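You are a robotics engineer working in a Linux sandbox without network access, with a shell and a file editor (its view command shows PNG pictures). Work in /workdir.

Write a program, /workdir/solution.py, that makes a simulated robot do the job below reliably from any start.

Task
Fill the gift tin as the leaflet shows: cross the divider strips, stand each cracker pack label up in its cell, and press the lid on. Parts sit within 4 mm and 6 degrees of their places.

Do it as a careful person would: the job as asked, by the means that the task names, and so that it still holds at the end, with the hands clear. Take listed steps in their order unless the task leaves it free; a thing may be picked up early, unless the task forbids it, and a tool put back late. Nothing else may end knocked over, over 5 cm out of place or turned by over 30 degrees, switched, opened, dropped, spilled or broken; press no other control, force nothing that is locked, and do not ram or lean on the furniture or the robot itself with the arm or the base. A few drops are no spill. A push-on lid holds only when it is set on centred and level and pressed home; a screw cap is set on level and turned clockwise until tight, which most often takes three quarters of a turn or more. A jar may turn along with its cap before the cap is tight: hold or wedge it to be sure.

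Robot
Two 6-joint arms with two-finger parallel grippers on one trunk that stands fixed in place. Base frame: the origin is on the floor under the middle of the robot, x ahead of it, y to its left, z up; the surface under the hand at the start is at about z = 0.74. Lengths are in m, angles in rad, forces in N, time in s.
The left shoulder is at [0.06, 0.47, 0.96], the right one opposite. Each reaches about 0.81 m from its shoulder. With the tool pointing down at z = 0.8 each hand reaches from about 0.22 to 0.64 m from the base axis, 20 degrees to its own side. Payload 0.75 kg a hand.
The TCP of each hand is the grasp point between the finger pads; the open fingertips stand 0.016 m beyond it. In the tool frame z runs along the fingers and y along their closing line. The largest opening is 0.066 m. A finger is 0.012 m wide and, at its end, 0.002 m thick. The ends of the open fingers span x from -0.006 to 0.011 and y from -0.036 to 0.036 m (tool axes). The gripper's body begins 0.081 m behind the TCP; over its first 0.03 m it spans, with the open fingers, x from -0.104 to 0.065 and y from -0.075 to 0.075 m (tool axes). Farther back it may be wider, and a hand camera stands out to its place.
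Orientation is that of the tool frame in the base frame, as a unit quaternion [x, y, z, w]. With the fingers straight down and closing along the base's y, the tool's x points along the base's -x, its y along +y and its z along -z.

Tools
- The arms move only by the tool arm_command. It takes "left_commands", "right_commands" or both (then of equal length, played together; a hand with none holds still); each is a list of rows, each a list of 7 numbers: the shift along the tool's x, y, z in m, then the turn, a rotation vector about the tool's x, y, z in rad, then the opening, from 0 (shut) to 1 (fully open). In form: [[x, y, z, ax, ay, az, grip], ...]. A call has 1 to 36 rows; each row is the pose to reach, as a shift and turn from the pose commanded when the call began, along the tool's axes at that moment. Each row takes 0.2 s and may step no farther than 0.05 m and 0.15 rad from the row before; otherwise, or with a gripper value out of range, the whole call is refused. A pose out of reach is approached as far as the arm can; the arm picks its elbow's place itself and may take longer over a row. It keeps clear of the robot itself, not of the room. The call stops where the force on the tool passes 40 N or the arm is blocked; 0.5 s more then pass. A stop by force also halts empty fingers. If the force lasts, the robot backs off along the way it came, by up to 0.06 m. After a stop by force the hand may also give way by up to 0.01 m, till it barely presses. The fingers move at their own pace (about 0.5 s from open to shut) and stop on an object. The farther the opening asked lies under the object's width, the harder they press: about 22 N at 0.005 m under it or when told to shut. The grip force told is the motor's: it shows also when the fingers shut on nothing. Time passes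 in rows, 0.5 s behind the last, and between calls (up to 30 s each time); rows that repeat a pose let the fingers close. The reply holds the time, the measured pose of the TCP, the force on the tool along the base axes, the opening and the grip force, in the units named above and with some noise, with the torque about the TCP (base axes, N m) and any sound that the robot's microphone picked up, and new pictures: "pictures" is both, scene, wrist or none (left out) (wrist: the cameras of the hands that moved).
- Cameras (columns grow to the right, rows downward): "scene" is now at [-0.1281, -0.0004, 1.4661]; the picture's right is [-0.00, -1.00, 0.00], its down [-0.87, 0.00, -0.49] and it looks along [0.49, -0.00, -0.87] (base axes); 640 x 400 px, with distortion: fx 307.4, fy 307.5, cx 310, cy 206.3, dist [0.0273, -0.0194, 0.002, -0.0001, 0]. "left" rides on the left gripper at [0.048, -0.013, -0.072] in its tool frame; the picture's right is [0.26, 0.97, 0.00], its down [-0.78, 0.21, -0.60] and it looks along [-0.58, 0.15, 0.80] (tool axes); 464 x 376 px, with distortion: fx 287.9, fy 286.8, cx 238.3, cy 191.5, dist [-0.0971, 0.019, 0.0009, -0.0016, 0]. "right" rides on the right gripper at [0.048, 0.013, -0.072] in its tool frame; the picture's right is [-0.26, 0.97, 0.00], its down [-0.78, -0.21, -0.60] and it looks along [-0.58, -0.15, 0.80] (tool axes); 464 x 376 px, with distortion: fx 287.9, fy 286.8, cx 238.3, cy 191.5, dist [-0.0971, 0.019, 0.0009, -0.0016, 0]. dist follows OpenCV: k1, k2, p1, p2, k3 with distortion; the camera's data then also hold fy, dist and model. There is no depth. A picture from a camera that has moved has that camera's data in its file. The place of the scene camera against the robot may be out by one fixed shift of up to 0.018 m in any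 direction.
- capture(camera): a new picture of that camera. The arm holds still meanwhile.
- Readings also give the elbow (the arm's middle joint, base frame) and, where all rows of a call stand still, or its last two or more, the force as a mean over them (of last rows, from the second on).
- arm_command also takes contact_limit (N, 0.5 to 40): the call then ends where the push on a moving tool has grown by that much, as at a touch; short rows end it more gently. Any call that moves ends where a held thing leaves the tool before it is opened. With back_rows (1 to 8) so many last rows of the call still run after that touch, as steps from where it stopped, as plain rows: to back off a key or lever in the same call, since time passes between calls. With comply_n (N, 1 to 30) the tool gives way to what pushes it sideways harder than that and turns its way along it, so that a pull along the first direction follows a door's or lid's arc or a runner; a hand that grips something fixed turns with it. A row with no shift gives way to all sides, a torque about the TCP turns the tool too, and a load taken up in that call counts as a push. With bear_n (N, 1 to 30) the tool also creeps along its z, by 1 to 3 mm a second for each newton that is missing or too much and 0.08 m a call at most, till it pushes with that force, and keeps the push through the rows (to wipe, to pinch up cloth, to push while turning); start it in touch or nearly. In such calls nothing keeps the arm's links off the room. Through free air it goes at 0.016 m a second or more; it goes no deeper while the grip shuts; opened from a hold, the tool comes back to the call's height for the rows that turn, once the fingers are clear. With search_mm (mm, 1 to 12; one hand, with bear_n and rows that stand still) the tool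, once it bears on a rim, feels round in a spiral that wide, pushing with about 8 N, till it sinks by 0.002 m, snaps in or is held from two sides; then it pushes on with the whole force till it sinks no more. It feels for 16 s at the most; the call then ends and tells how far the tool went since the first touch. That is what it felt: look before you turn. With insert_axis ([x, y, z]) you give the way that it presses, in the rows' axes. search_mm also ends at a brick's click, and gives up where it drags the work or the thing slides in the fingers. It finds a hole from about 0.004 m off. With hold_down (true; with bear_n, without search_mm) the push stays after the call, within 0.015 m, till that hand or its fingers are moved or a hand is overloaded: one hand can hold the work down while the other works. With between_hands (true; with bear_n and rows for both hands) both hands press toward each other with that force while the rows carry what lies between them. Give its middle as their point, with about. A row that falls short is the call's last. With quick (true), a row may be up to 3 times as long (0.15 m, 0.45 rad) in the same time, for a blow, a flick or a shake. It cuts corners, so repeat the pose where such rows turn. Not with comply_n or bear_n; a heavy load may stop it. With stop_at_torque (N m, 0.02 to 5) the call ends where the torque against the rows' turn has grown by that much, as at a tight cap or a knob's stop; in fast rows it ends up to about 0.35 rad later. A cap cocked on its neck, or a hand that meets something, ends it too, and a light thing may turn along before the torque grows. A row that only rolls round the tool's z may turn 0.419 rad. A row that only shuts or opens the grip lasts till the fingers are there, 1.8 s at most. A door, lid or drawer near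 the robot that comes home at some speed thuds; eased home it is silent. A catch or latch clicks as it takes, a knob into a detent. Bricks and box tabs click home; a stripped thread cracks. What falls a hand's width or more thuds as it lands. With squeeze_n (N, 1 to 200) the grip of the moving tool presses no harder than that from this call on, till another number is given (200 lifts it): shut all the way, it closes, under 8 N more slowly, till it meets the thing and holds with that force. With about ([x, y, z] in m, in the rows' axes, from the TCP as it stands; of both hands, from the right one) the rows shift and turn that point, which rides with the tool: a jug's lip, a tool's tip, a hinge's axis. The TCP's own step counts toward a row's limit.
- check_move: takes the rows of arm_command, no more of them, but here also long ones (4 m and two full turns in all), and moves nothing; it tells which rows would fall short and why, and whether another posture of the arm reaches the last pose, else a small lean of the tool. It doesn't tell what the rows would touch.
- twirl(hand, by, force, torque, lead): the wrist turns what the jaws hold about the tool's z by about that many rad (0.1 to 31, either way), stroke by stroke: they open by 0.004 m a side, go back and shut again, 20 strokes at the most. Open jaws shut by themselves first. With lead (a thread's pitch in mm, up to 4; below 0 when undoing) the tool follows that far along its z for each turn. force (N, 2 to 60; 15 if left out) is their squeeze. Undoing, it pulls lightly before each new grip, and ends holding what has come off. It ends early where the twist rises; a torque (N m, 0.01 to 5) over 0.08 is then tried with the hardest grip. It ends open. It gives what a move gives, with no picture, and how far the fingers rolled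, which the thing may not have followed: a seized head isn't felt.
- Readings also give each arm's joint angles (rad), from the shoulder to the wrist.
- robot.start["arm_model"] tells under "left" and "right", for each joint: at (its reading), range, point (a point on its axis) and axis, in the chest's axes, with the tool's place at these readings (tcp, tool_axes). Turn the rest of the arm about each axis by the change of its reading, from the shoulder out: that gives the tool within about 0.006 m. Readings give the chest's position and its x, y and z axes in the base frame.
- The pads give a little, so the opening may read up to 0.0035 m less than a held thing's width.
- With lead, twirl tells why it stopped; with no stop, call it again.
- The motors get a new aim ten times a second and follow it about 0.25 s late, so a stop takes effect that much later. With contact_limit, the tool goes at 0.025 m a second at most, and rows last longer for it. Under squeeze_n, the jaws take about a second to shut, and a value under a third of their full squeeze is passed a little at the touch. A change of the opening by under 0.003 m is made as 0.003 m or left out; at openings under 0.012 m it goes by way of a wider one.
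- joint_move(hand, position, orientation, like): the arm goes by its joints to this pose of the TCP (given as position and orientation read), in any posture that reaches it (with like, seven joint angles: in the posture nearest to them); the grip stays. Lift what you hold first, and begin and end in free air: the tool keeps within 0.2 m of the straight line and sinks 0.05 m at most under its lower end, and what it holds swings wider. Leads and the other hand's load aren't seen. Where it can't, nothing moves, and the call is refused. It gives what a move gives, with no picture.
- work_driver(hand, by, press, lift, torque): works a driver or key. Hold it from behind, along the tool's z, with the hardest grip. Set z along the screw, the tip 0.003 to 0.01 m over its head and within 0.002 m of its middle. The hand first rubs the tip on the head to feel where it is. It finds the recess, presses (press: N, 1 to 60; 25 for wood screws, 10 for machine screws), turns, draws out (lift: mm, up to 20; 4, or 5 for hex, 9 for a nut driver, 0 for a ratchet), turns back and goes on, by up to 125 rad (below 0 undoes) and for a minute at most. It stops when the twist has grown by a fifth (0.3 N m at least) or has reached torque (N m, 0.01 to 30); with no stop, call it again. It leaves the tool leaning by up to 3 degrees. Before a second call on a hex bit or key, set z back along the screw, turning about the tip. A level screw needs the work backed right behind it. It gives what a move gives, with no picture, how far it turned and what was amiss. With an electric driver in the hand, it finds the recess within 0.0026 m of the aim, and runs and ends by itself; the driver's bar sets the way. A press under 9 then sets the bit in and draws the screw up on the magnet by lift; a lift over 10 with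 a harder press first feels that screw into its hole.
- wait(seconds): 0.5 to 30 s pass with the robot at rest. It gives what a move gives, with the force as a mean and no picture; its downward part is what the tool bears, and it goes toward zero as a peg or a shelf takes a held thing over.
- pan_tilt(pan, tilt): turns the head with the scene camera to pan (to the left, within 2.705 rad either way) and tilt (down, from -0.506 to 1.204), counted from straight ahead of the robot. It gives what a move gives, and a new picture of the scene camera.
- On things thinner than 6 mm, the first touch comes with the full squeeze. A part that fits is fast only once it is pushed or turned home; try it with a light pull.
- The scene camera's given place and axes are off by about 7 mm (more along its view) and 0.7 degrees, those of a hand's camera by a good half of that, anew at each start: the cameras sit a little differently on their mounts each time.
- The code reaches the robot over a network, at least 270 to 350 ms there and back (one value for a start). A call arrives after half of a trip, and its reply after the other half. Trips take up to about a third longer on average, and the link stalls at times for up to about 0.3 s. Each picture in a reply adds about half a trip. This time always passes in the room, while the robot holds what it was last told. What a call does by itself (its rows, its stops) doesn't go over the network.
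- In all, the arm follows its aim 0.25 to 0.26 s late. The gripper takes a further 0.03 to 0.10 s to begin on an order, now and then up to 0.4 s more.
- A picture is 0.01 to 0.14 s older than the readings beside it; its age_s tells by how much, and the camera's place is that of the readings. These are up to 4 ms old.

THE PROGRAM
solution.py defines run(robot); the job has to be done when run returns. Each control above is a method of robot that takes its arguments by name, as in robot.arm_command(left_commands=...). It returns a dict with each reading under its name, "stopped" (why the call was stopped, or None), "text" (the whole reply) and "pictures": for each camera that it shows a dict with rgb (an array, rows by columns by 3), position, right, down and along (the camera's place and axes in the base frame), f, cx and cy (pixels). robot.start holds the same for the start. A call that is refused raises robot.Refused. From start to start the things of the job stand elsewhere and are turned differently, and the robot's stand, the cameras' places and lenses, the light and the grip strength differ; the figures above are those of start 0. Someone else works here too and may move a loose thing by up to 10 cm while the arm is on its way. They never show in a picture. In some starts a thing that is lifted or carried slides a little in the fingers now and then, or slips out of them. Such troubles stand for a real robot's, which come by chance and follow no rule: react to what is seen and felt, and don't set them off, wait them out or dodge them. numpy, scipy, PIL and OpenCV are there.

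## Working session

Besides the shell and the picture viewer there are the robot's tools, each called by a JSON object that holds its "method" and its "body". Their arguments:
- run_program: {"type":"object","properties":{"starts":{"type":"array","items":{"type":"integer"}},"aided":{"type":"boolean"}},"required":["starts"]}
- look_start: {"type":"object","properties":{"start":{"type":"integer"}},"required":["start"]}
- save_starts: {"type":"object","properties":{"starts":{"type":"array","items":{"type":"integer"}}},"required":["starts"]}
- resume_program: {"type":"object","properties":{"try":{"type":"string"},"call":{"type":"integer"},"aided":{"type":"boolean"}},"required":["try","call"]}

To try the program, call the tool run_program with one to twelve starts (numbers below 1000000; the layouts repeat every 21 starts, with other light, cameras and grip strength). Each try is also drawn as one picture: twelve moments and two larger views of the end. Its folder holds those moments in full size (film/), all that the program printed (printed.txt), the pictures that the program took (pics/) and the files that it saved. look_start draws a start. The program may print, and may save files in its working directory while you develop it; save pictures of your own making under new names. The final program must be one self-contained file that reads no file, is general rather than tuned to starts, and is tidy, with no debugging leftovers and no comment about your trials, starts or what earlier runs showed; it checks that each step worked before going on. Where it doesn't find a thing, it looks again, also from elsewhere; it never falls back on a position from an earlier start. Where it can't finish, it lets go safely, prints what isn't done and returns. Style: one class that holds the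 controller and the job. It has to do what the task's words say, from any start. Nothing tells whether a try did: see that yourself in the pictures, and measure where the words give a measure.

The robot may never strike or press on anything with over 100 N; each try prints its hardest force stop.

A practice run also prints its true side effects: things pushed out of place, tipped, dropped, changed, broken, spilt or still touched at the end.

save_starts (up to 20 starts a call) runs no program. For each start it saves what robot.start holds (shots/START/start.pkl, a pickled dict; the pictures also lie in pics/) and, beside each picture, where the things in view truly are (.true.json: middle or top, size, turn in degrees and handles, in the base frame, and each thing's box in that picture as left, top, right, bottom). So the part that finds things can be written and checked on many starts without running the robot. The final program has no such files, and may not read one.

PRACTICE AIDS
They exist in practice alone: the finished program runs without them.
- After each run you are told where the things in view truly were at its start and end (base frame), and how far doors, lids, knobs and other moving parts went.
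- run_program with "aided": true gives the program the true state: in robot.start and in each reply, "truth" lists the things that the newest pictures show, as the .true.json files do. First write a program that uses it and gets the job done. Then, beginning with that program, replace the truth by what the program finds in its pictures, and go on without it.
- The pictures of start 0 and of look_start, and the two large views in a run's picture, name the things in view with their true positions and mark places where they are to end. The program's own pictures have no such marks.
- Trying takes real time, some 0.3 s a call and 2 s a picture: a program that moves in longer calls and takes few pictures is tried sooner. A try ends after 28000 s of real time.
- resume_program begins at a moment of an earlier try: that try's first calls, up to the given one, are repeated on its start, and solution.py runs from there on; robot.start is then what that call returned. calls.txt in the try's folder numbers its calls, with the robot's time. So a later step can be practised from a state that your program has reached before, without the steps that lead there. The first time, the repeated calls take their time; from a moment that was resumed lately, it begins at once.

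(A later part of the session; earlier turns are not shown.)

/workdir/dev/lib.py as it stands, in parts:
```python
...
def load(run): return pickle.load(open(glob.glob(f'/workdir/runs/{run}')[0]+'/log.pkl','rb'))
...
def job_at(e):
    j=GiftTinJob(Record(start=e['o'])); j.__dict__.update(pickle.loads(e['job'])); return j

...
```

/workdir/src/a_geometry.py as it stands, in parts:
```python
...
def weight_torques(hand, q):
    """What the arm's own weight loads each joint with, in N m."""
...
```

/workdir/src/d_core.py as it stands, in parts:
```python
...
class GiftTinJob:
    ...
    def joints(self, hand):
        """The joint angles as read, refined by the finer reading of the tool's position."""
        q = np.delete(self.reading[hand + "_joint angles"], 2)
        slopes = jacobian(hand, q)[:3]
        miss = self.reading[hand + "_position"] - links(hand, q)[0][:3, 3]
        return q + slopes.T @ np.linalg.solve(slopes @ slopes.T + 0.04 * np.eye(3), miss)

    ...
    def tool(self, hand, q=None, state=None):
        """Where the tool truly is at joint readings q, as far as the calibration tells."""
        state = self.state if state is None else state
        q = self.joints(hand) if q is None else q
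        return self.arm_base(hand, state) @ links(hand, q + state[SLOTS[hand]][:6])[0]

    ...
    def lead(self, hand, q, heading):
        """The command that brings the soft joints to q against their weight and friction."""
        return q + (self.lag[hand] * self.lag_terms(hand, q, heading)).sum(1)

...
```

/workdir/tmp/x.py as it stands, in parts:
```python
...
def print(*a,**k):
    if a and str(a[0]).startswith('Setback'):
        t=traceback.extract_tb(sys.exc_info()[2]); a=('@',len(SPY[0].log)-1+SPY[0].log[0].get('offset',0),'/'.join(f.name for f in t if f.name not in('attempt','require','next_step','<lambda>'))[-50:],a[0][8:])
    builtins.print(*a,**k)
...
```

View /workdir/tmp/a.png

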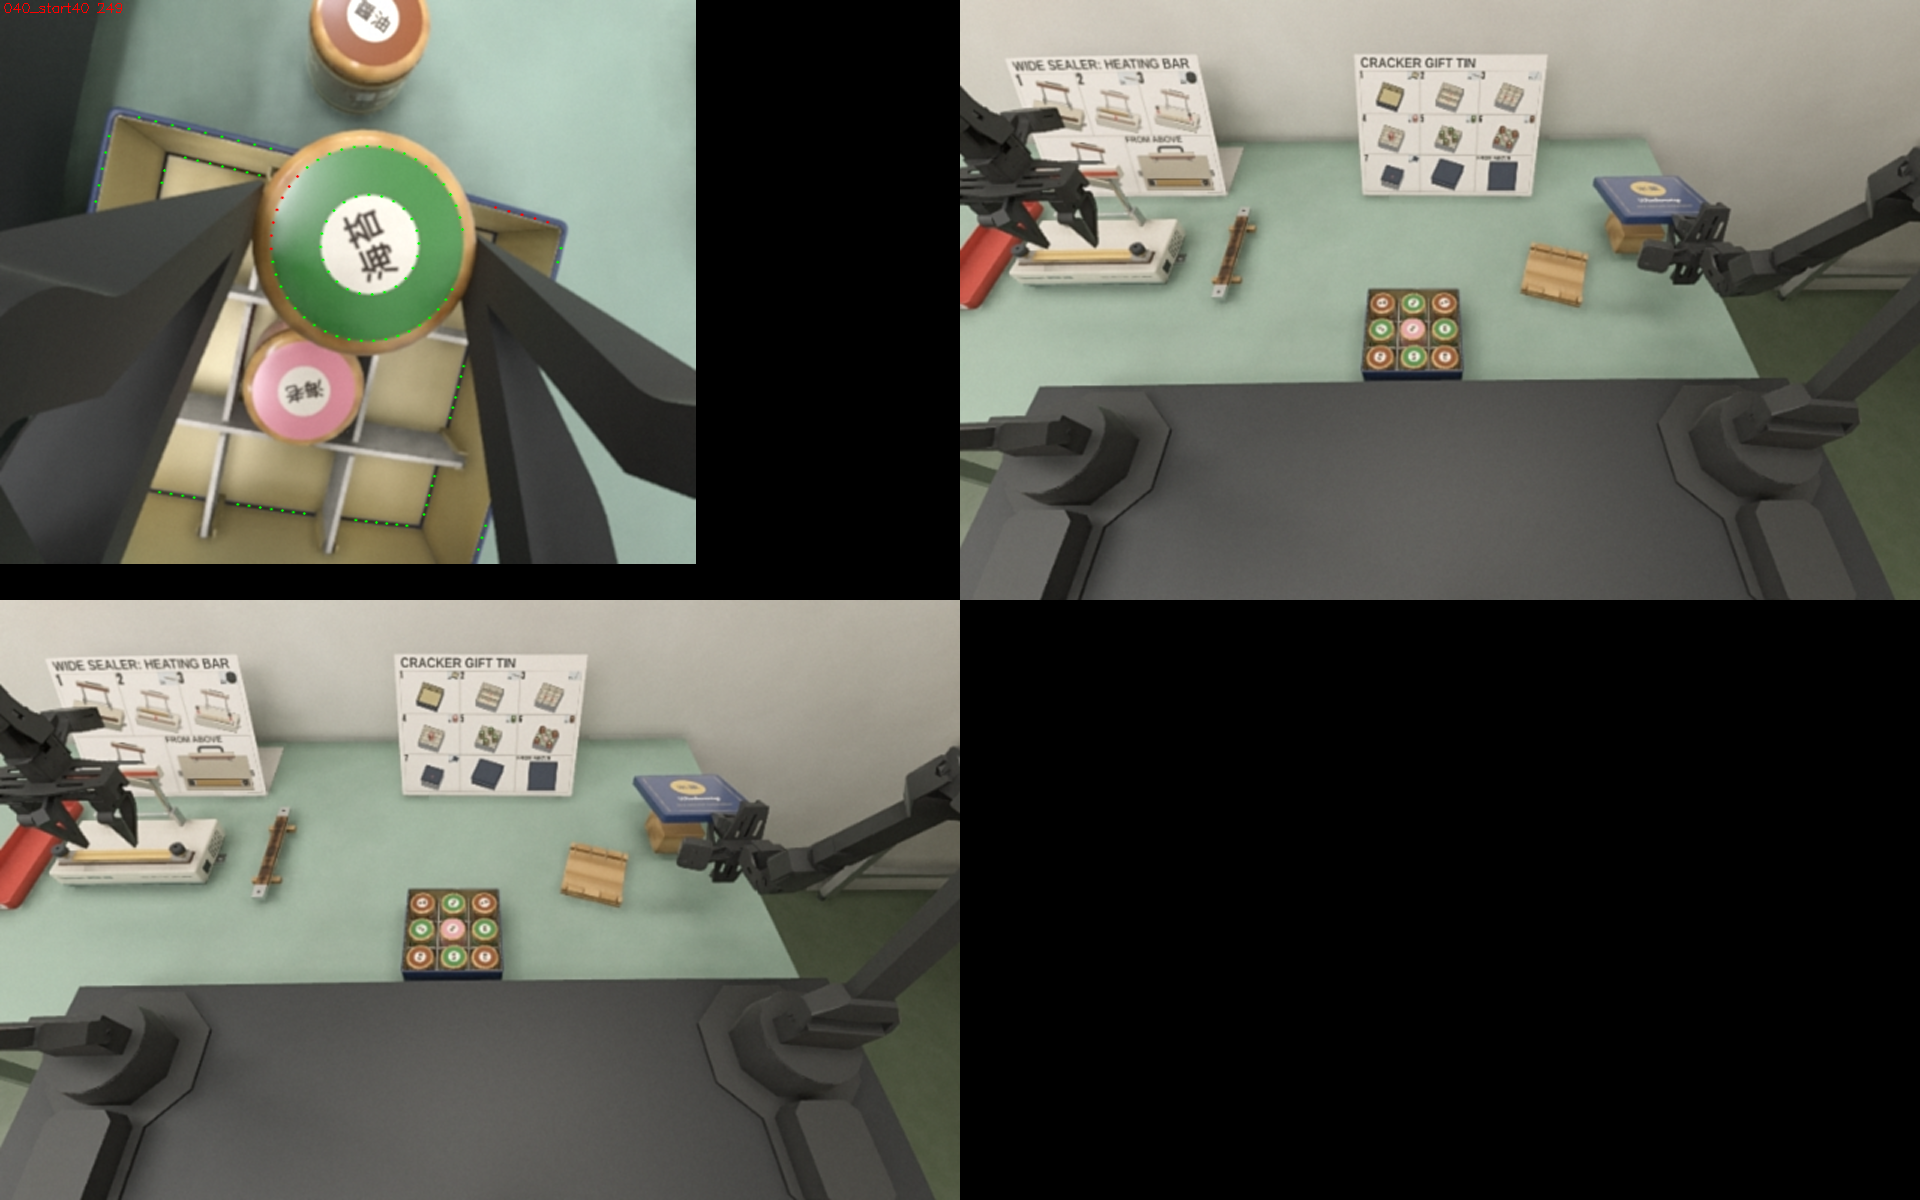

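```bash
cd /workdir; python3 - <<'EOF'
exec(open('/workdir/dev/lib.py').read())
L=load('040_start40')
for i in list(range(248,255))+list(range(268,284)):
    j=job_at(L[i]); j.reading=L[i]['o']; q=j.joints('left')
    print(i,L[i]['tag'][-22:],(q*1000).round(),((L[i]['aim']['left']-q)*1000).round(1),L[i]['o']['left_force'],L[i]['o']['left_torque'],(j.tool('left')[:3,3]*1000).round(1))
j=job_at(L[251]); j.reading=L[251]['o']; q=j.joints('left'); print(j.lag['left']*1000, weight_torques('left',q), (j.lead('left',q,np.zeros(6))-q)*1000,(j.lead('left',q,np.ones(6))-q)*1000)
print([(t['name'],t['centre'],t['yaw'],t['tilt']) for t in L[249]['o']['truth'] if 'strip' in t['name']])
print(j.tool('left')[:3,2])
EOF
```

```text
248 lower_pack/swing/jump [1128.  888.  867. -243. 1930. -487.] [  0.8 -25.7  -9.1  -2.2   3.8   1. ] [2.1, -5.3, -3.1] [0.06, -0.02, 0.0] [298.5  63.5 878.6]
249 /lower_pack/check_pack [1128.  888.  867. -243. 1930. -487.] [  0.8 -25.9  -9.3  -2.3   4.3   1.2] [2.1, -5.3, -3.1] [0.06, -0.02, 0.0] [298.5  63.5 878.6]
250 _pack/lower_pack/glide [1129.  903.  877. -244. 1904. -483.] [  0.7 -22.9  -7.5  -0.6   0.4   6. ] [0.7, 0.3, -2.5] [-0.02, 0.07, 0.01] [299.4  62.9 867.2]
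251 _pack/lower_pack/glide [1129.  935.  905. -241. 1846. -466.] [ -0.3 -24.3  -7.6  -0.3   2.7   3.7] [-0.9, 1.8, -1.3] [-0.01, 0.02, 0.02] [299.2  62.4 841.2]
252 _pack/lower_pack/glide [1129.  948.  899. -239. 1835. -461.] [ -0.2 -20.6   6.8  -0.8 -11.2   5.1] [-8.1, 17.6, 0.5] [-0.29, -0.06, -0.05] [299.7  60.9 835.1]
253 withdraw_both/withdraw [1129.  949.  897. -239. 1837. -461.] [  0.1 -21.4   8.8  -0.7 -12.8   5.1] [-7.6, 15.2, 0.7] [-0.24, -0.05, -0.07] [299.8  60.8 835.2]
254 aw_both/withdraw/glide [1129.  885.  835. -246. 1957. -490.] [  0.7 -19.6 -11.1  -2.3   0.9  -1.4] [-5.0, 13.7, -2.8] [-0.21, -0.21, -0.03] [299.4  61.4 889.1]
268 _pack/lower_pack/glide [1127.  928.  947. -232. 1795. -457.] [ -1.1 -23.4 -14.7  -0.6   7.    2.5] [0.1, 0.3, -2.9] [-0.08, 0.08, -0.01] [298.5  63.4 831.3]
269 _pack/lower_pack/glide [1127.  968.  949. -229. 1748. -443.] [ -0.8 -23.9  -3.9  -1.4   3.    0.6] [5.2, -10.7, -2.0] [-0.11, 0.07, -0.03] [299.3  61.5 807.5]
270 er_pack/let_go/squeeze [1127.  968.  949. -230. 1749. -443.] [ -1.1 -24.2  -3.2  -0.4   1.8   0.6] [-5.3, 10.3, 0.7] [-0.31, -0.12, -0.05] [299.3  61.6 807.7]
271 ower_pack/let_go/glide [1128.  911.  932. -234. 1820. -457.] [ -1.4 -18.8 -12.    0.3   2.2  -2.7] [-5.9, 12.5, -1.6] [-0.24, -0.21, -0.09] [299.2  62.  844.4]
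272 ower_pack/let_go/glide [1142.  978.  651. -243. 2032. -497.] [ -0.2 -20.7  -6.1   0.5  -1.8   1. ] [-3.4, 5.6, -1.1] [0.14, -0.09, 0.03] [299.5  41.5 889.5]
273 ep/set_pack/lower_pack [1142.  978.  651. -243. 2032. -497.] [ -0.2 -20.7  -6.1   0.5  -1.8   1. ] [-3.4, 5.6, -1.1] [0.14, -0.09, 0.03] [299.5  41.5 889.5]
274 t_pack/take_pack/swing [ 277.  366. 1667.   -0. 1143.  108.] [  0.8 -15.9  -3.5  -0.2  -1.3   1. ] [9.4, -2.8, 0.4] [0.1, 0.31, -0.02] [475.  348.8 885.9]
275 take_pack/swing/jump [ 277.  366. 1669.   -0. 1141.  108.] [  0.7 -15.7  -5.7  -0.2   1.5   1. ] [5.1, -1.1, 1.1] [0.08, 0.28, -0.01] [474.8 348.8 885.4]
276 tep/set_pack/take_pack [ 277.  366. 1669.   -0. 1141.  108.] [  1.1 -15.5  -5.3  -0.3   1.4   1.1] [5.1, -1.1, 1.1] [0.08, 0.28, -0.01] [474.8 348.8 885.4]
277 t_pack/take_pack/glide [ 272.  475. 1732.    0.  971.  103.] [  0.5 -15.5  -7.1  -0.3   0.3  -0. ] [-2.3, 0.3, -1.5] [0.01, -0.2, -0.05] [475.2 351.  821.9]
278 tep/set_pack/take_pack [ 272.  475. 1732.    0.  971.  103.] [  0.5 -15.5  -7.1  -0.3   0.3  -0. ] [-2.3, 0.3, -1.5] [0.01, -0.2, -0.05] [475.2 351.  821.9]
279 t_pack/take_pack/glide [ 272.  521. 1745.    0.  916.   99.] [ -0.2 -16.7  -6.9  -0.2  -1.    3. ] [-1.3, -0.8, -2.1] [0.01, -0.31, -0.05] [474.6 351.2 799.3]
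280 ake_pack/grasp/squeeze [ 271.  520. 1746.    2.  918.   98.] [  0.9 -15.8  -7.1  -2.1  -3.8   4. ] [4.2, -0.6, -0.4] [0.12, 0.27, -0.06] [474.2 351.5 799.6]
281 t_pack/take_pack/glide [ 271.  383. 1677.   -0. 1122.   98.] [  1.1 -19.4  -5.6  -0.2   0.7   4.2] [7.9, -1.7, -2.0] [0.03, 0.06, 0.02] [475.5 351.6 876.4]
282 _pack/lower_pack/swing [ 987.  784.  955.    2. 1449.  564.] [ -0.6 -25.5  -4.7  -0.7  -7.2  -0.2] [3.3, -7.3, -1.2] [0.19, 0.17, 0.02] [357.9  10.2 880.7]
283 /lower_pack/check_pack [ 987.  784.  955.    2. 1449.  564.] [ -0.6 -25.5  -4.7  -0.7  -7.2  -0.2] [3.3, -7.3, -1.2] [0.19, 0.17, 0.02] [357.9  10.2 880.7]
[[ 0.4   0.    2.8   0.  ]
 [-3.05 -2.63  1.31  1.55]
 [-0.2  -1.96  3.45  0.84]
 [ 0.72 -8.6   2.73  1.43]
 [-1.   -4.75  5.47  1.12]
 [ 0.2   0.    1.45  0.  ]] [ 0.    8.45  3.06  0.17 -0.38 -0.  ] [  0.4  -25.24  -6.21  -0.71   0.82   0.2 ] [  3.2  -10.81  -0.17   2.26   6.72   1.65]
[('divider strip', [0.263, 0.015, 0.761], 89.0, 90), ('divider strip', [0.322, 0.014, 0.761], 89.0, 90), ('divider strip', [0.292, -0.015, 0.761], -1.0, 90), ('divider strip', [0.293, 0.043, 0.761], 0.0, 90), ('strip rack', [0.529, -0.206, 0.749], -72.0, 0)]
[ 0.01  0.53 -0.85]
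```

```bash
cd /workdir && wc -l src/*.py && mkdir -p bak/src_040 && cp src/*.py bak/src_040/ && cat mk.sh && cat tmp/ed.py && cat dev/e15.py
```

```text
   205 src/a_geometry.py
   170 src/b_vision.py
   163 src/c_models.py
   130 src/c_survey.py
   350 src/d_core.py
   249 src/e_plan.py
   570 src/f_job.py
    86 src/g_work.py
     4 src/z_run.py
  1927 total
#!/bin/bash
# usage: mk.sh dev/eN.py  (experiment)  |  mk.sh (final)
cd /workdir
if [ -n "$1" ]; then cat src/[a-y]*.py dev/spy.py $1 > solution.py; else cat src/*.py > solution.py; fi
python3 -m py_compile solution.py && rm -rf __pycache__
import glob,re
def _files(): return sorted(glob.glob('/workdir/src/*.py'))
def sub(a,b,n=1):
    hits=[(p,open(p).read()) for p in _files() if a in open(p).read()]; c=sum(s.count(a) for _,s in hits)
    if c==0 or (n and c!=n): print('SUB FAILED',c,repr(a[:90])); return
    for p,s in hits: open(p,'w').write(s.replace(a,b))
def method(name,new):
    hits=[(p,s) for p in _files() for s in [open(p).read()] if re.search(r'^ {0,4}def '+name+r'\(',s,re.M)]
    if len(hits)!=1: print('METHOD FAILED',name,len(hits)); return
    p,s=hits[0]; i=re.search(r'^ {0,4}def '+name+r'\(',s,re.M).start(); ind=len(s[i:])-len(s[i:].lstrip(' ')); lines=s[i:].split('\n'); k=1
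    while k<len(lines) and (not lines[k].strip() or len(lines[k])-len(lines[k].lstrip(' '))>ind): k+=1
    while not lines[k-1].strip(): k-=1
    rest='\n'.join(lines[k:])
    open(p,'w').write(s[:i]+(new.strip('\n')+'\n'+rest if new.strip() else rest.lstrip('\n')))
import builtins
def print(*a,**k):
    if a and str(a[0]).startswith('Setback'):
        t=traceback.extract_tb(sys.exc_info()[2]); a=('@',len(SPY[0].log)-1+SPY[0].log[0].get('offset',0),'/'.join(f.name for f in t if f.name not in('attempt','require','next_step','<lambda>'))[-50:],a[0][8:])
    builtins.print(*a,**k)
SPY=[]
def report(spy):
    L=spy.log; k=[i for i,e in enumerate(L) if 'take_lid' in e['tag'] and len(pickle.loads(e['job'])['filled'])==9]
    seen={}
    for e in L[:k[0] if k else None]:
        tr=(e['o'].get('truth') or []) if e['o'].get('pictures') else []
        T=[t for t in tr if 'gift' in t['name']]
        if not T: continue
        T=upright(T[0]['centre'],wrap(np.radians(T[0]['yaw']),np.pi/2))
        for t in tr:
            p=carry(inv(T),t['centre'])
            if 'pack' in t['name'] and np.abs(p[:2]).max()<.09:
                c=np.rint(p[:2]/CELL); seen[tuple(c)]=(norm(p[:2]-c*CELL)*1000,p[2]*1000,t['tilt'])
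    if seen: print('packs',len(seen),'worst',np.max(list(seen.values()),0))
def experiment(job,spy):
    SPY.append(spy)
    if 'RUN' in globals(): restore(job,RUN,CALL); job.wake=job.withdraw_both; globals().get('prepare',lambda j:0)(job)
    job.work(); report(spy)
```

```bash
cd /workdir && cat src/a_geometry.py src/b_vision.py
```

```text
"""Fills the gift tin: crossed divider strips, nine cracker packs, then the lid."""
from functools import cache
from itertools import permutations, product
from types import SimpleNamespace as Record

import cv2
import numpy as np
from numpy.linalg import inv, norm
from scipy.ndimage import gaussian_filter1d
from scipy.optimize import least_squares
from scipy.spatial.transform import Rotation

# The robot. Lengths are in m, angles in rad.
HANDS = ("left", "right")
SIDE = {"left": -1, "right": 1}
SHOULDER = {"left": np.array([0.06, 0.47, 0.96]), "right": np.array([0.06, -0.47, 0.96])}
UPPER_ARM, FOREARM, HAND, ELBOW_BEND = 0.30594, 0.3, 0.2, 0.1974
LOWEST = np.array([-2.95, -1.7, 0.42, -2.95, -1.79, -2.95])
HIGHEST = np.array([2.95, 1.19, 3.0, 2.95, 2.16, 2.95])
STIFFNESS = np.array([80, 240, 240, 20, 70, 20])
WIDEST = 0.066
X, Y, Z = np.eye(3)


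def unit(v):
    return np.asarray(v, float) / norm(v)


def turn(axis, angle=1.0):
    return cv2.Rodrigues(np.asarray(axis, float) * angle)[0]


def frame(rotation=np.eye(3), position=(0, 0, 0)):
    pose = np.eye(4)
    pose[:3, :3], pose[:3, 3] = rotation, position
    return pose


def shift(offset):
    return frame(position=offset)


def twist(vector):
    return frame(turn(vector[3:]), vector[:3])


def untwist(pose):
    return np.r_[pose[:3, 3], Rotation.from_matrix(pose[:3, :3]).as_rotvec()]


def carry(pose, points):
    return np.asarray(points) @ pose[:3, :3].T + pose[:3, 3]


def adjoint(pose):
    """Carries a small twist from the frame `pose` into the frame that it is given in."""
    rotation = pose[:3, :3]
    return np.block([[rotation, np.cross(pose[:3, 3], rotation.T).T], [np.zeros((3, 3)), rotation]])


def scatter(position, angle):
    """The covariance of a pose with these standard deviations."""
    return np.diag(np.r_[np.broadcast_to(position, 3), np.broadcast_to(angle, 3)] ** 2)


def upright(position, yaw):
    return frame(turn(Z, yaw), position)


def yaw_of(pose):
    return np.arctan2(pose[1, 0], pose[0, 0])


def axes(along, closing):
    """The tool's axes with the fingers pointing `along` and closing as near to `closing` as they can."""
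    z = unit(along)
    y = unit(closing - z * (z @ closing))
    return np.column_stack([np.cross(y, z), y, z])


def wrap(angle, period=2 * np.pi):
    return (angle + period / 2) % period - period / 2


def eased(rows):
    """Shares of a way, for about so many even rows, that start and end gently."""
    steps = np.minimum(1, 0.3 * 1.7 ** np.minimum(np.arange(int(rows) + 4), np.arange(int(rows) + 4)[::-1]).clip(0, 5))
    return np.cumsum(steps) / steps.sum()


def links(hand, q):
    """The pose of the tool at joint angles q, with each joint's axis and a point on it."""
    s, shoulder = SIDE[hand], SHOULDER[hand]
    waist = turn(Z, s * q[0])
    elbow = shoulder + UPPER_ARM * waist @ turn(Y, q[1] + ELBOW_BEND)[:, 2]
    forearm = waist @ turn(Y, q[1] + q[2])
    wrist = elbow + FOREARM * forearm[:, 2]
    rolled = forearm @ turn(Z, s * q[3])
    tool = rolled @ turn(Y, q[4]) @ turn(Z, s * q[5])
    joint_axes = [s * Z, waist[:, 1], waist[:, 1], s * forearm[:, 2], rolled[:, 1], s * tool[:, 2]]
    pivots = [shoulder, shoulder, elbow, wrist, wrist, wrist]
    return frame(tool, wrist + HAND * tool[:, 2]), np.array(joint_axes), np.array(pivots)


def jacobian(hand, q):
    pose, joint_axes, pivots = links(hand, q)
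    return np.hstack([np.cross(joint_axes, pose[:3, 3] - pivots), joint_axes]).T


def weight_torques(hand, q):
    """What the arm's own weight loads each joint with, in N m."""
    pose, joint_axes, pivots = links(hand, q)
    masses = [(0.8, (pivots[1] + pivots[2]) / 2, 2), (0.73, (pivots[2] + pivots[3]) / 2, 3),
              (0.85, pivots[3] + 0.09 * pose[:3, 2], 6)]
    torques = np.zeros(6)
    for mass, centre, joints in masses:
        torques[:joints] += (np.cross(centre - pivots, -9.81 * mass * Z) * joint_axes).sum(1)[:joints]
    return torques


def joints_for(hand, pose, near=None):
    """Joint angles that put the tool at `pose`, with the wrist bent as at `near`; None if out of reach."""
    s = SIDE[hand]
    wrist = pose[:3, 3] - HAND * pose[:3, 2] - SHOULDER[hand]
    span = norm(wrist)
    if not 0.15 < span < UPPER_ARM + FOREARM:
        return None
    heading = np.arctan2(wrist[1], wrist[0])
    bend = np.pi - np.arccos((UPPER_ARM ** 2 + FOREARM ** 2 - span ** 2) / (2 * UPPER_ARM * FOREARM))
    raised = np.arctan2(norm(wrist[:2]), wrist[2]) - np.arccos(
        (UPPER_ARM ** 2 + span ** 2 - FOREARM ** 2) / (2 * UPPER_ARM * span))
    rest = (turn(Z, heading) @ turn(Y, raised + bend)).T @ pose[:3, :3]
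    roll, pitch = np.arctan2(rest[1, 2], rest[0, 2]), np.arccos(np.clip(rest[2, 2], -1, 1))
    if abs(wrap(roll - (0 if near is None else s * near[3]))) > np.pi / 2:
        roll, pitch = wrap(roll + np.pi), -pitch
    rest = (turn(Z, roll) @ turn(Y, pitch)).T @ rest
    return np.array([s * heading, raised - ELBOW_BEND, bend + ELBOW_BEND, s * roll, pitch,
                     s * np.arctan2(rest[1, 0], rest[0, 0])])


def within_limits(q, margin=0.0):
    return q is not None and bool(np.all((q >= LOWEST + margin) & (q <= HIGHEST - margin)))


def camera_mount(hand):
    """Where the hand's camera is built to sit, in the tool frame."""
    s = SIDE[hand]
    along = unit([-0.576, -0.153 * s, 0.803])
    down = unit(np.cross(along, [-0.2566 * s, 0.9665, 0]))
    return frame(np.column_stack([np.cross(down, along), down, along]), [0.0483, 0.0129 * s, -0.0724])


def hand_parts(opening):
    """Points on the outside of the fingers, the rail, the camera, the motor and the wrist, in the tool frame."""
    fingers = []
    for back in (0, 0.003, 0.006, 0.009, 0.012, 0.016, 0.02, 0.025, 0.031, 0.038, 0.046, 0.055, 0.065):
        near, far = 0.008 + 0.24 * back, -0.003 - 0.34 * back
        fingers += [[x, side * (opening / 2 + y), 0.016 - back] for x in (far, (far + near) / 2, near)
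                    for y in (0, 0.0025 + 0.41 * back) for side in (1, -1)]
    blocks = [((-0.03, 0, 0.03), np.linspace(-0.075, 0.075, 7), (-0.075, -0.105)),
              ((0.045, 0.066), (-0.03, 0, 0.03), (-0.066, -0.095)),
              ((-0.06, -0.082, -0.104), (-0.022, 0.022), (-0.083, -0.13)),
              ((-0.04, 0, 0.04), (-0.04, 0, 0.04), (-0.14, -0.18, -0.22))]
    return [np.array(fingers)] + [np.array(list(product(*block))) for block in blocks]


@cache
def hand_points(opening):
    return np.vstack(hand_parts(opening))


def pinch(pose, lean):
    """The tool's pose that pinches the origin of `pose` from above, across its y, the fingers leaning toward its x."""
    return pose @ frame(turn(Y, -lean) @ axes(-Z, Y)) @ shift([-0.0025, 0, -0.011])


def raised(pose, height):
    return shift(height * Z) @ pose


def hover(pose):
    """Where the tool waits and looks before it goes down to `pose`."""
    return shift(0.045 * Z - 0.04 * pose[:3, 2]) @ pose


def between(start, end, shares):
    """Poses on the straight line from `start` to `end`."""
    change = untwist(inv(start) @ end)
    return [start @ twist(change * share) for share in shares]


def strain(joints):
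    """How awkward these joint angles are: near a limit, or with the wrist nearly straight."""
    q = np.atleast_2d(joints)
    room = np.minimum(q - LOWEST, HIGHEST - q).min()
    return 2 * max(0, 0.2 - room) + 2 * max(0, 0.4 - np.abs(q[:, 4]).min())


def cost_of(plan):
    return plan.cost


def require(condition, setback):
    if not condition:
        raise RuntimeError(setback)


def view_of(picture):
    stated = np.column_stack([picture["right"], picture["down"], picture["along"]])
    return Record(rgb=picture["rgb"].astype(np.float32), dist=np.array(picture["dist"], float),
                  focal=np.array([picture["f"], picture["fy"]]), centre=np.array([picture["cx"], picture["cy"]]),
                  stated=frame(Rotation.from_matrix(stated).as_matrix(), picture["position"]), hidden=[])


def project(view, points):
    """The pixels of points given in the camera's frame."""
    depth = np.maximum(points[..., 2], 1e-3)
    x, y = points[..., 0] / depth, points[..., 1] / depth
    k1, k2, p1, p2, k3 = view.dist
    r = np.minimum(x * x + y * y, 2.0)
    gain = 1 + r * (k1 + r * (k2 + r * k3))
    return np.stack([x * gain + 2 * p1 * x * y + p2 * (r + 2 * x * x),
                     y * gain + 2 * p2 * x * y + p1 * (r + 2 * y * y)], -1) * view.focal + view.centre


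def rays(view, pixels):
    target = np.asarray(pixels, float)
    found = np.concatenate([(target - view.centre) / view.focal, np.ones_like(target[..., :1])], -1)
    for _ in range(6):
        found[..., :2] += (target - project(view, found)) / view.focal
    return found


def sample(image, pixels):
    grid = np.asarray(pixels, np.float32)
    flat = grid.reshape(-1, grid.shape[-2], 2)
    found = cv2.remap(image, flat, None, cv2.INTER_LINEAR, borderMode=cv2.BORDER_REPLICATE)
    return found.reshape(grid.shape[:-1] + image.shape[2:])


def in_sight(view, points, margin=4):
    """Which points (camera frame) lie in the picture and are not hidden."""
    pixels = project(view, points)
    size = np.array(view.rgb.shape[1::-1])
    seen = np.all((pixels > margin) & (pixels < size - 1 - margin), -1) & (points[..., 2] > 0.01)
    directions = points / norm(points, axis=-1, keepdims=True)
    for wedge in view.hidden:
        seen &= ~np.all(directions @ wedge.T > -margin / view.focal[0], -1)
    return seen


def shadow(points):
    """The planes through the camera that bound what these points (camera frame) hide."""
    flat = points[:, :2] / np.maximum(points[:, 2:], 0.01)
    corners = cv2.convexHull(flat.astype(np.float32))[:, 0]
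    corners = np.column_stack([corners, np.ones(len(corners))])
    planes = np.cross(corners, np.roll(corners, 1, 0))
    return planes / norm(planes, axis=1, keepdims=True) * np.sign(planes @ corners.mean(0))[:, None]


def edge(start, end, toward, contrast, line=False, spacing=0.007):
    """Points of a straight edge: a step up in `contrast` on the `toward` side, or a thin line that stands out in it."""
    start, end = np.asarray(start, float), np.asarray(end, float)
    count = max(2, int(round(norm(end - start) / spacing)))
    points = start + np.outer((np.arange(count) + 0.5) / count, end - start)
    return np.hstack([points, np.tile(np.r_[unit(end - start), unit(toward), contrast, line], (count, 1))])


def ring(radius, contrast, count):
    """Points of a level circle with a step up in `contrast` on its outside."""
    out = np.array([turn(Z, angle) @ X for angle in np.arange(count) * 2 * np.pi / count])
    return np.hstack([radius * out, np.cross(Z, out), out, np.tile(np.r_[contrast, 0], (count, 1))])


def moved(pose, edges):
    found = edges.copy()
    found[:, :9] = (edges[:, :9].reshape(-1, 3, 3) @ pose[:3, :3].T).reshape(-1, 9)
    found[:, :3] += pose[:3, 3]
    return found


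def profiles(view, pose, model, reach):
    """How well the picture answers each visible model point at half-pixel offsets across its edge."""
    edges = model(inv(pose)[:3, 3])
    edges = edges[in_sight(view, carry(pose, edges[:, :3]))]
    if len(edges) < 6:
        return None
    placed = moved(pose, edges)
    points = placed[:, :3]
    pixels = project(view, points)
    tangent = project(view, points + 1e-4 * placed[:, 3:6]) - pixels
    normal = tangent[:, ::-1] * [1, -1] / norm(tangent, axis=1, keepdims=True)
    normal *= np.where(((project(view, points + 1e-4 * placed[:, 6:9]) - pixels) * normal).sum(1) < 0, -1, 1)[:, None]
    offsets = np.arange(-reach - 4, reach + 4.1, 0.5)
    across = pixels[:, None] + offsets[None, :, None] * normal[:, None]
    shade = (sample(view.rgb, across) * edges[:, None, 9:12]).sum(2)
    step = 6 * gaussian_filter1d(shade, 2, order=1, mode="nearest")
    line = -24 * gaussian_filter1d(shade, 2.4, order=2, mode="nearest")
    line -= 0.5 * np.abs(np.roll(shade, 6, 1) - np.roll(shade, -6, 1))
    answer = np.where(edges[:, 12:] > 0, line, step)
    answer[~in_sight(view, rays(view, across[:, ::4]), 3).repeat(4, 1)[:, :len(offsets)]] = 0
    slopes = [((project(view, carry(pose @ twist(1e-5 * e), edges[:, :3])) - pixels) * normal).sum(1) / 1e-5
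              for e in np.eye(6)]
    sharp = np.where(edges[:, 12:] > 0, -24 * gaussian_filter1d(shade, 2.4, order=2, mode="nearest"), step)
    return Record(edges=edges, answer=answer[:, 8:-8], sharp=sharp[:, 8:-8], slopes=np.array(slopes).T, reach=reach)


def best_draws(found, spread, count=3):
    """Searches the whole spread for the pose changes that bring most model points onto answers."""
    random = np.random.default_rng(0)
    root = np.linalg.cholesky(spread + 1e-14 * np.eye(6))
    rows = np.arange(len(found.edges))
    merit = np.tanh(np.maximum(found.answer, 0) / 25).astype(np.float32)

    def scores(draws, width):
        table = np.pad(cv2.blur(cv2.dilate(merit, np.ones((1, width))), (width, 1)), ((0, 0), (1, 1)))
        table -= 0.7 * table.mean(1, keepdims=True)
        cells = np.rint(2 * (draws @ (found.slopes @ root).T + found.reach) + 1).astype(int)
        return table[rows, np.clip(cells, 0, table.shape[1] - 1)].sum(1) - 0.4 * (draws ** 2).sum(1)

    gains = found.slopes @ root
    jitter = np.linalg.cholesky(inv(gains.T @ gains / len(rows) + 40 * np.eye(6)))
    draws = random.normal(size=(12000, 6)) * 1.2
    seeds = []
    for draw in draws[np.argsort(-scores(draws, 11))[:400]]:
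        if len(seeds) < 24 and all(np.sqrt(np.mean((gains @ (draw - seed)) ** 2)) > 4 for seed in seeds):
            seeds.append(draw)
    seeds = np.array(seeds)
    for width, size in ((11, 1.5), (9, 1.2), (7, 1.0), (5, 0.7), (5, 0.5), (3, 0.3)):
        draws = seeds[:, None] + size * random.normal(size=(len(seeds), 120, 6)) @ jitter.T
        draws[:, 0] = seeds
        marks = scores(draws.reshape(-1, 6), width).reshape(len(seeds), -1)
        seeds = draws[np.arange(len(seeds)), marks.argmax(1)]
    chosen = []
    for seed in seeds[np.argsort(-marks.max(1))]:
        if all(np.sqrt(np.mean((gains @ (seed - other)) ** 2)) > 2 for other in chosen):
            chosen.append(seed)
    return [root @ seed for seed in chosen[:count]]


def snap(view, pose, model, guess, spread, reaches=(8, 5, 3, 2)):
    """Pulls the model from `pose` onto the nearest edges; `guess` and `spread` are what was known before."""
    prior = inv(spread + 1e-14 * np.eye(6))
    for reach in reaches:
        found = profiles(view, pose, model, reach)
        if found is None:
            return None
        rows, nearness = np.arange(len(found.edges)), np.exp(-np.linspace(-1, 1, found.answer.shape[1]) ** 2)
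        peak = np.clip((found.answer * nearness).argmax(1), 2, found.answer.shape[1] - 3)
        peak += np.array([found.sharp[rows, peak + k] for k in (-1, 0, 1)]).argmax(0) - 1
        before, top, after = (found.sharp[rows, peak + k] for k in (-1, 0, 1))
        clear = (found.answer[rows, peak] > 7) & (top >= np.maximum(before, after))
        gaps = (peak + 0.5 * (before - after) / np.minimum(before - 2 * top + after, -1e-6)) / 2 - reach
        change, away = np.zeros(6), untwist(inv(guess) @ pose)
        for width in np.geomspace(reach, max(0.35, reach / 8), 6):
            weights = clear / (1 + ((gaps - found.slopes @ change) / width) ** 2) ** 2
            information = found.slopes.T @ (found.slopes * weights[:, None]) / 0.5 ** 2
            change = np.linalg.solve(information + prior, found.slopes.T @ (weights * gaps) / 0.5 ** 2 - prior @ away)
        pose = pose @ twist(change)
    hits = clear & (np.abs(gaps - found.slopes @ change) < 1.0)
    away = untwist(inv(guess) @ pose)
    return Record(pose=pose, information=information, hits=hits, edges=found.edges, share=hits.mean(),
                  merit=hits.sum() - 0.3 * (~hits).sum() - 0.4 * away @ prior @ away,
                  misses=(gaps - found.slopes @ change))


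def fit_model(view, guess, model, spread):
    """The pose (camera frame) at which the model's edges lie best on the picture, searched around `guess`."""
    found = profiles(view, guess, model, 2)
    if found is None:
        return None
    reach = int(np.clip(3 * np.sqrt(((found.slopes @ spread) * found.slopes).sum(1).max()), 6, 70))
    starts = [guess @ twist(change) for change in best_draws(profiles(view, guess, model, reach), spread)]
    fits = [snap(view, start, model, guess, spread) for start in starts]
    return max(filter(None, fits), key=lambda fit: fit.merit, default=None)
```

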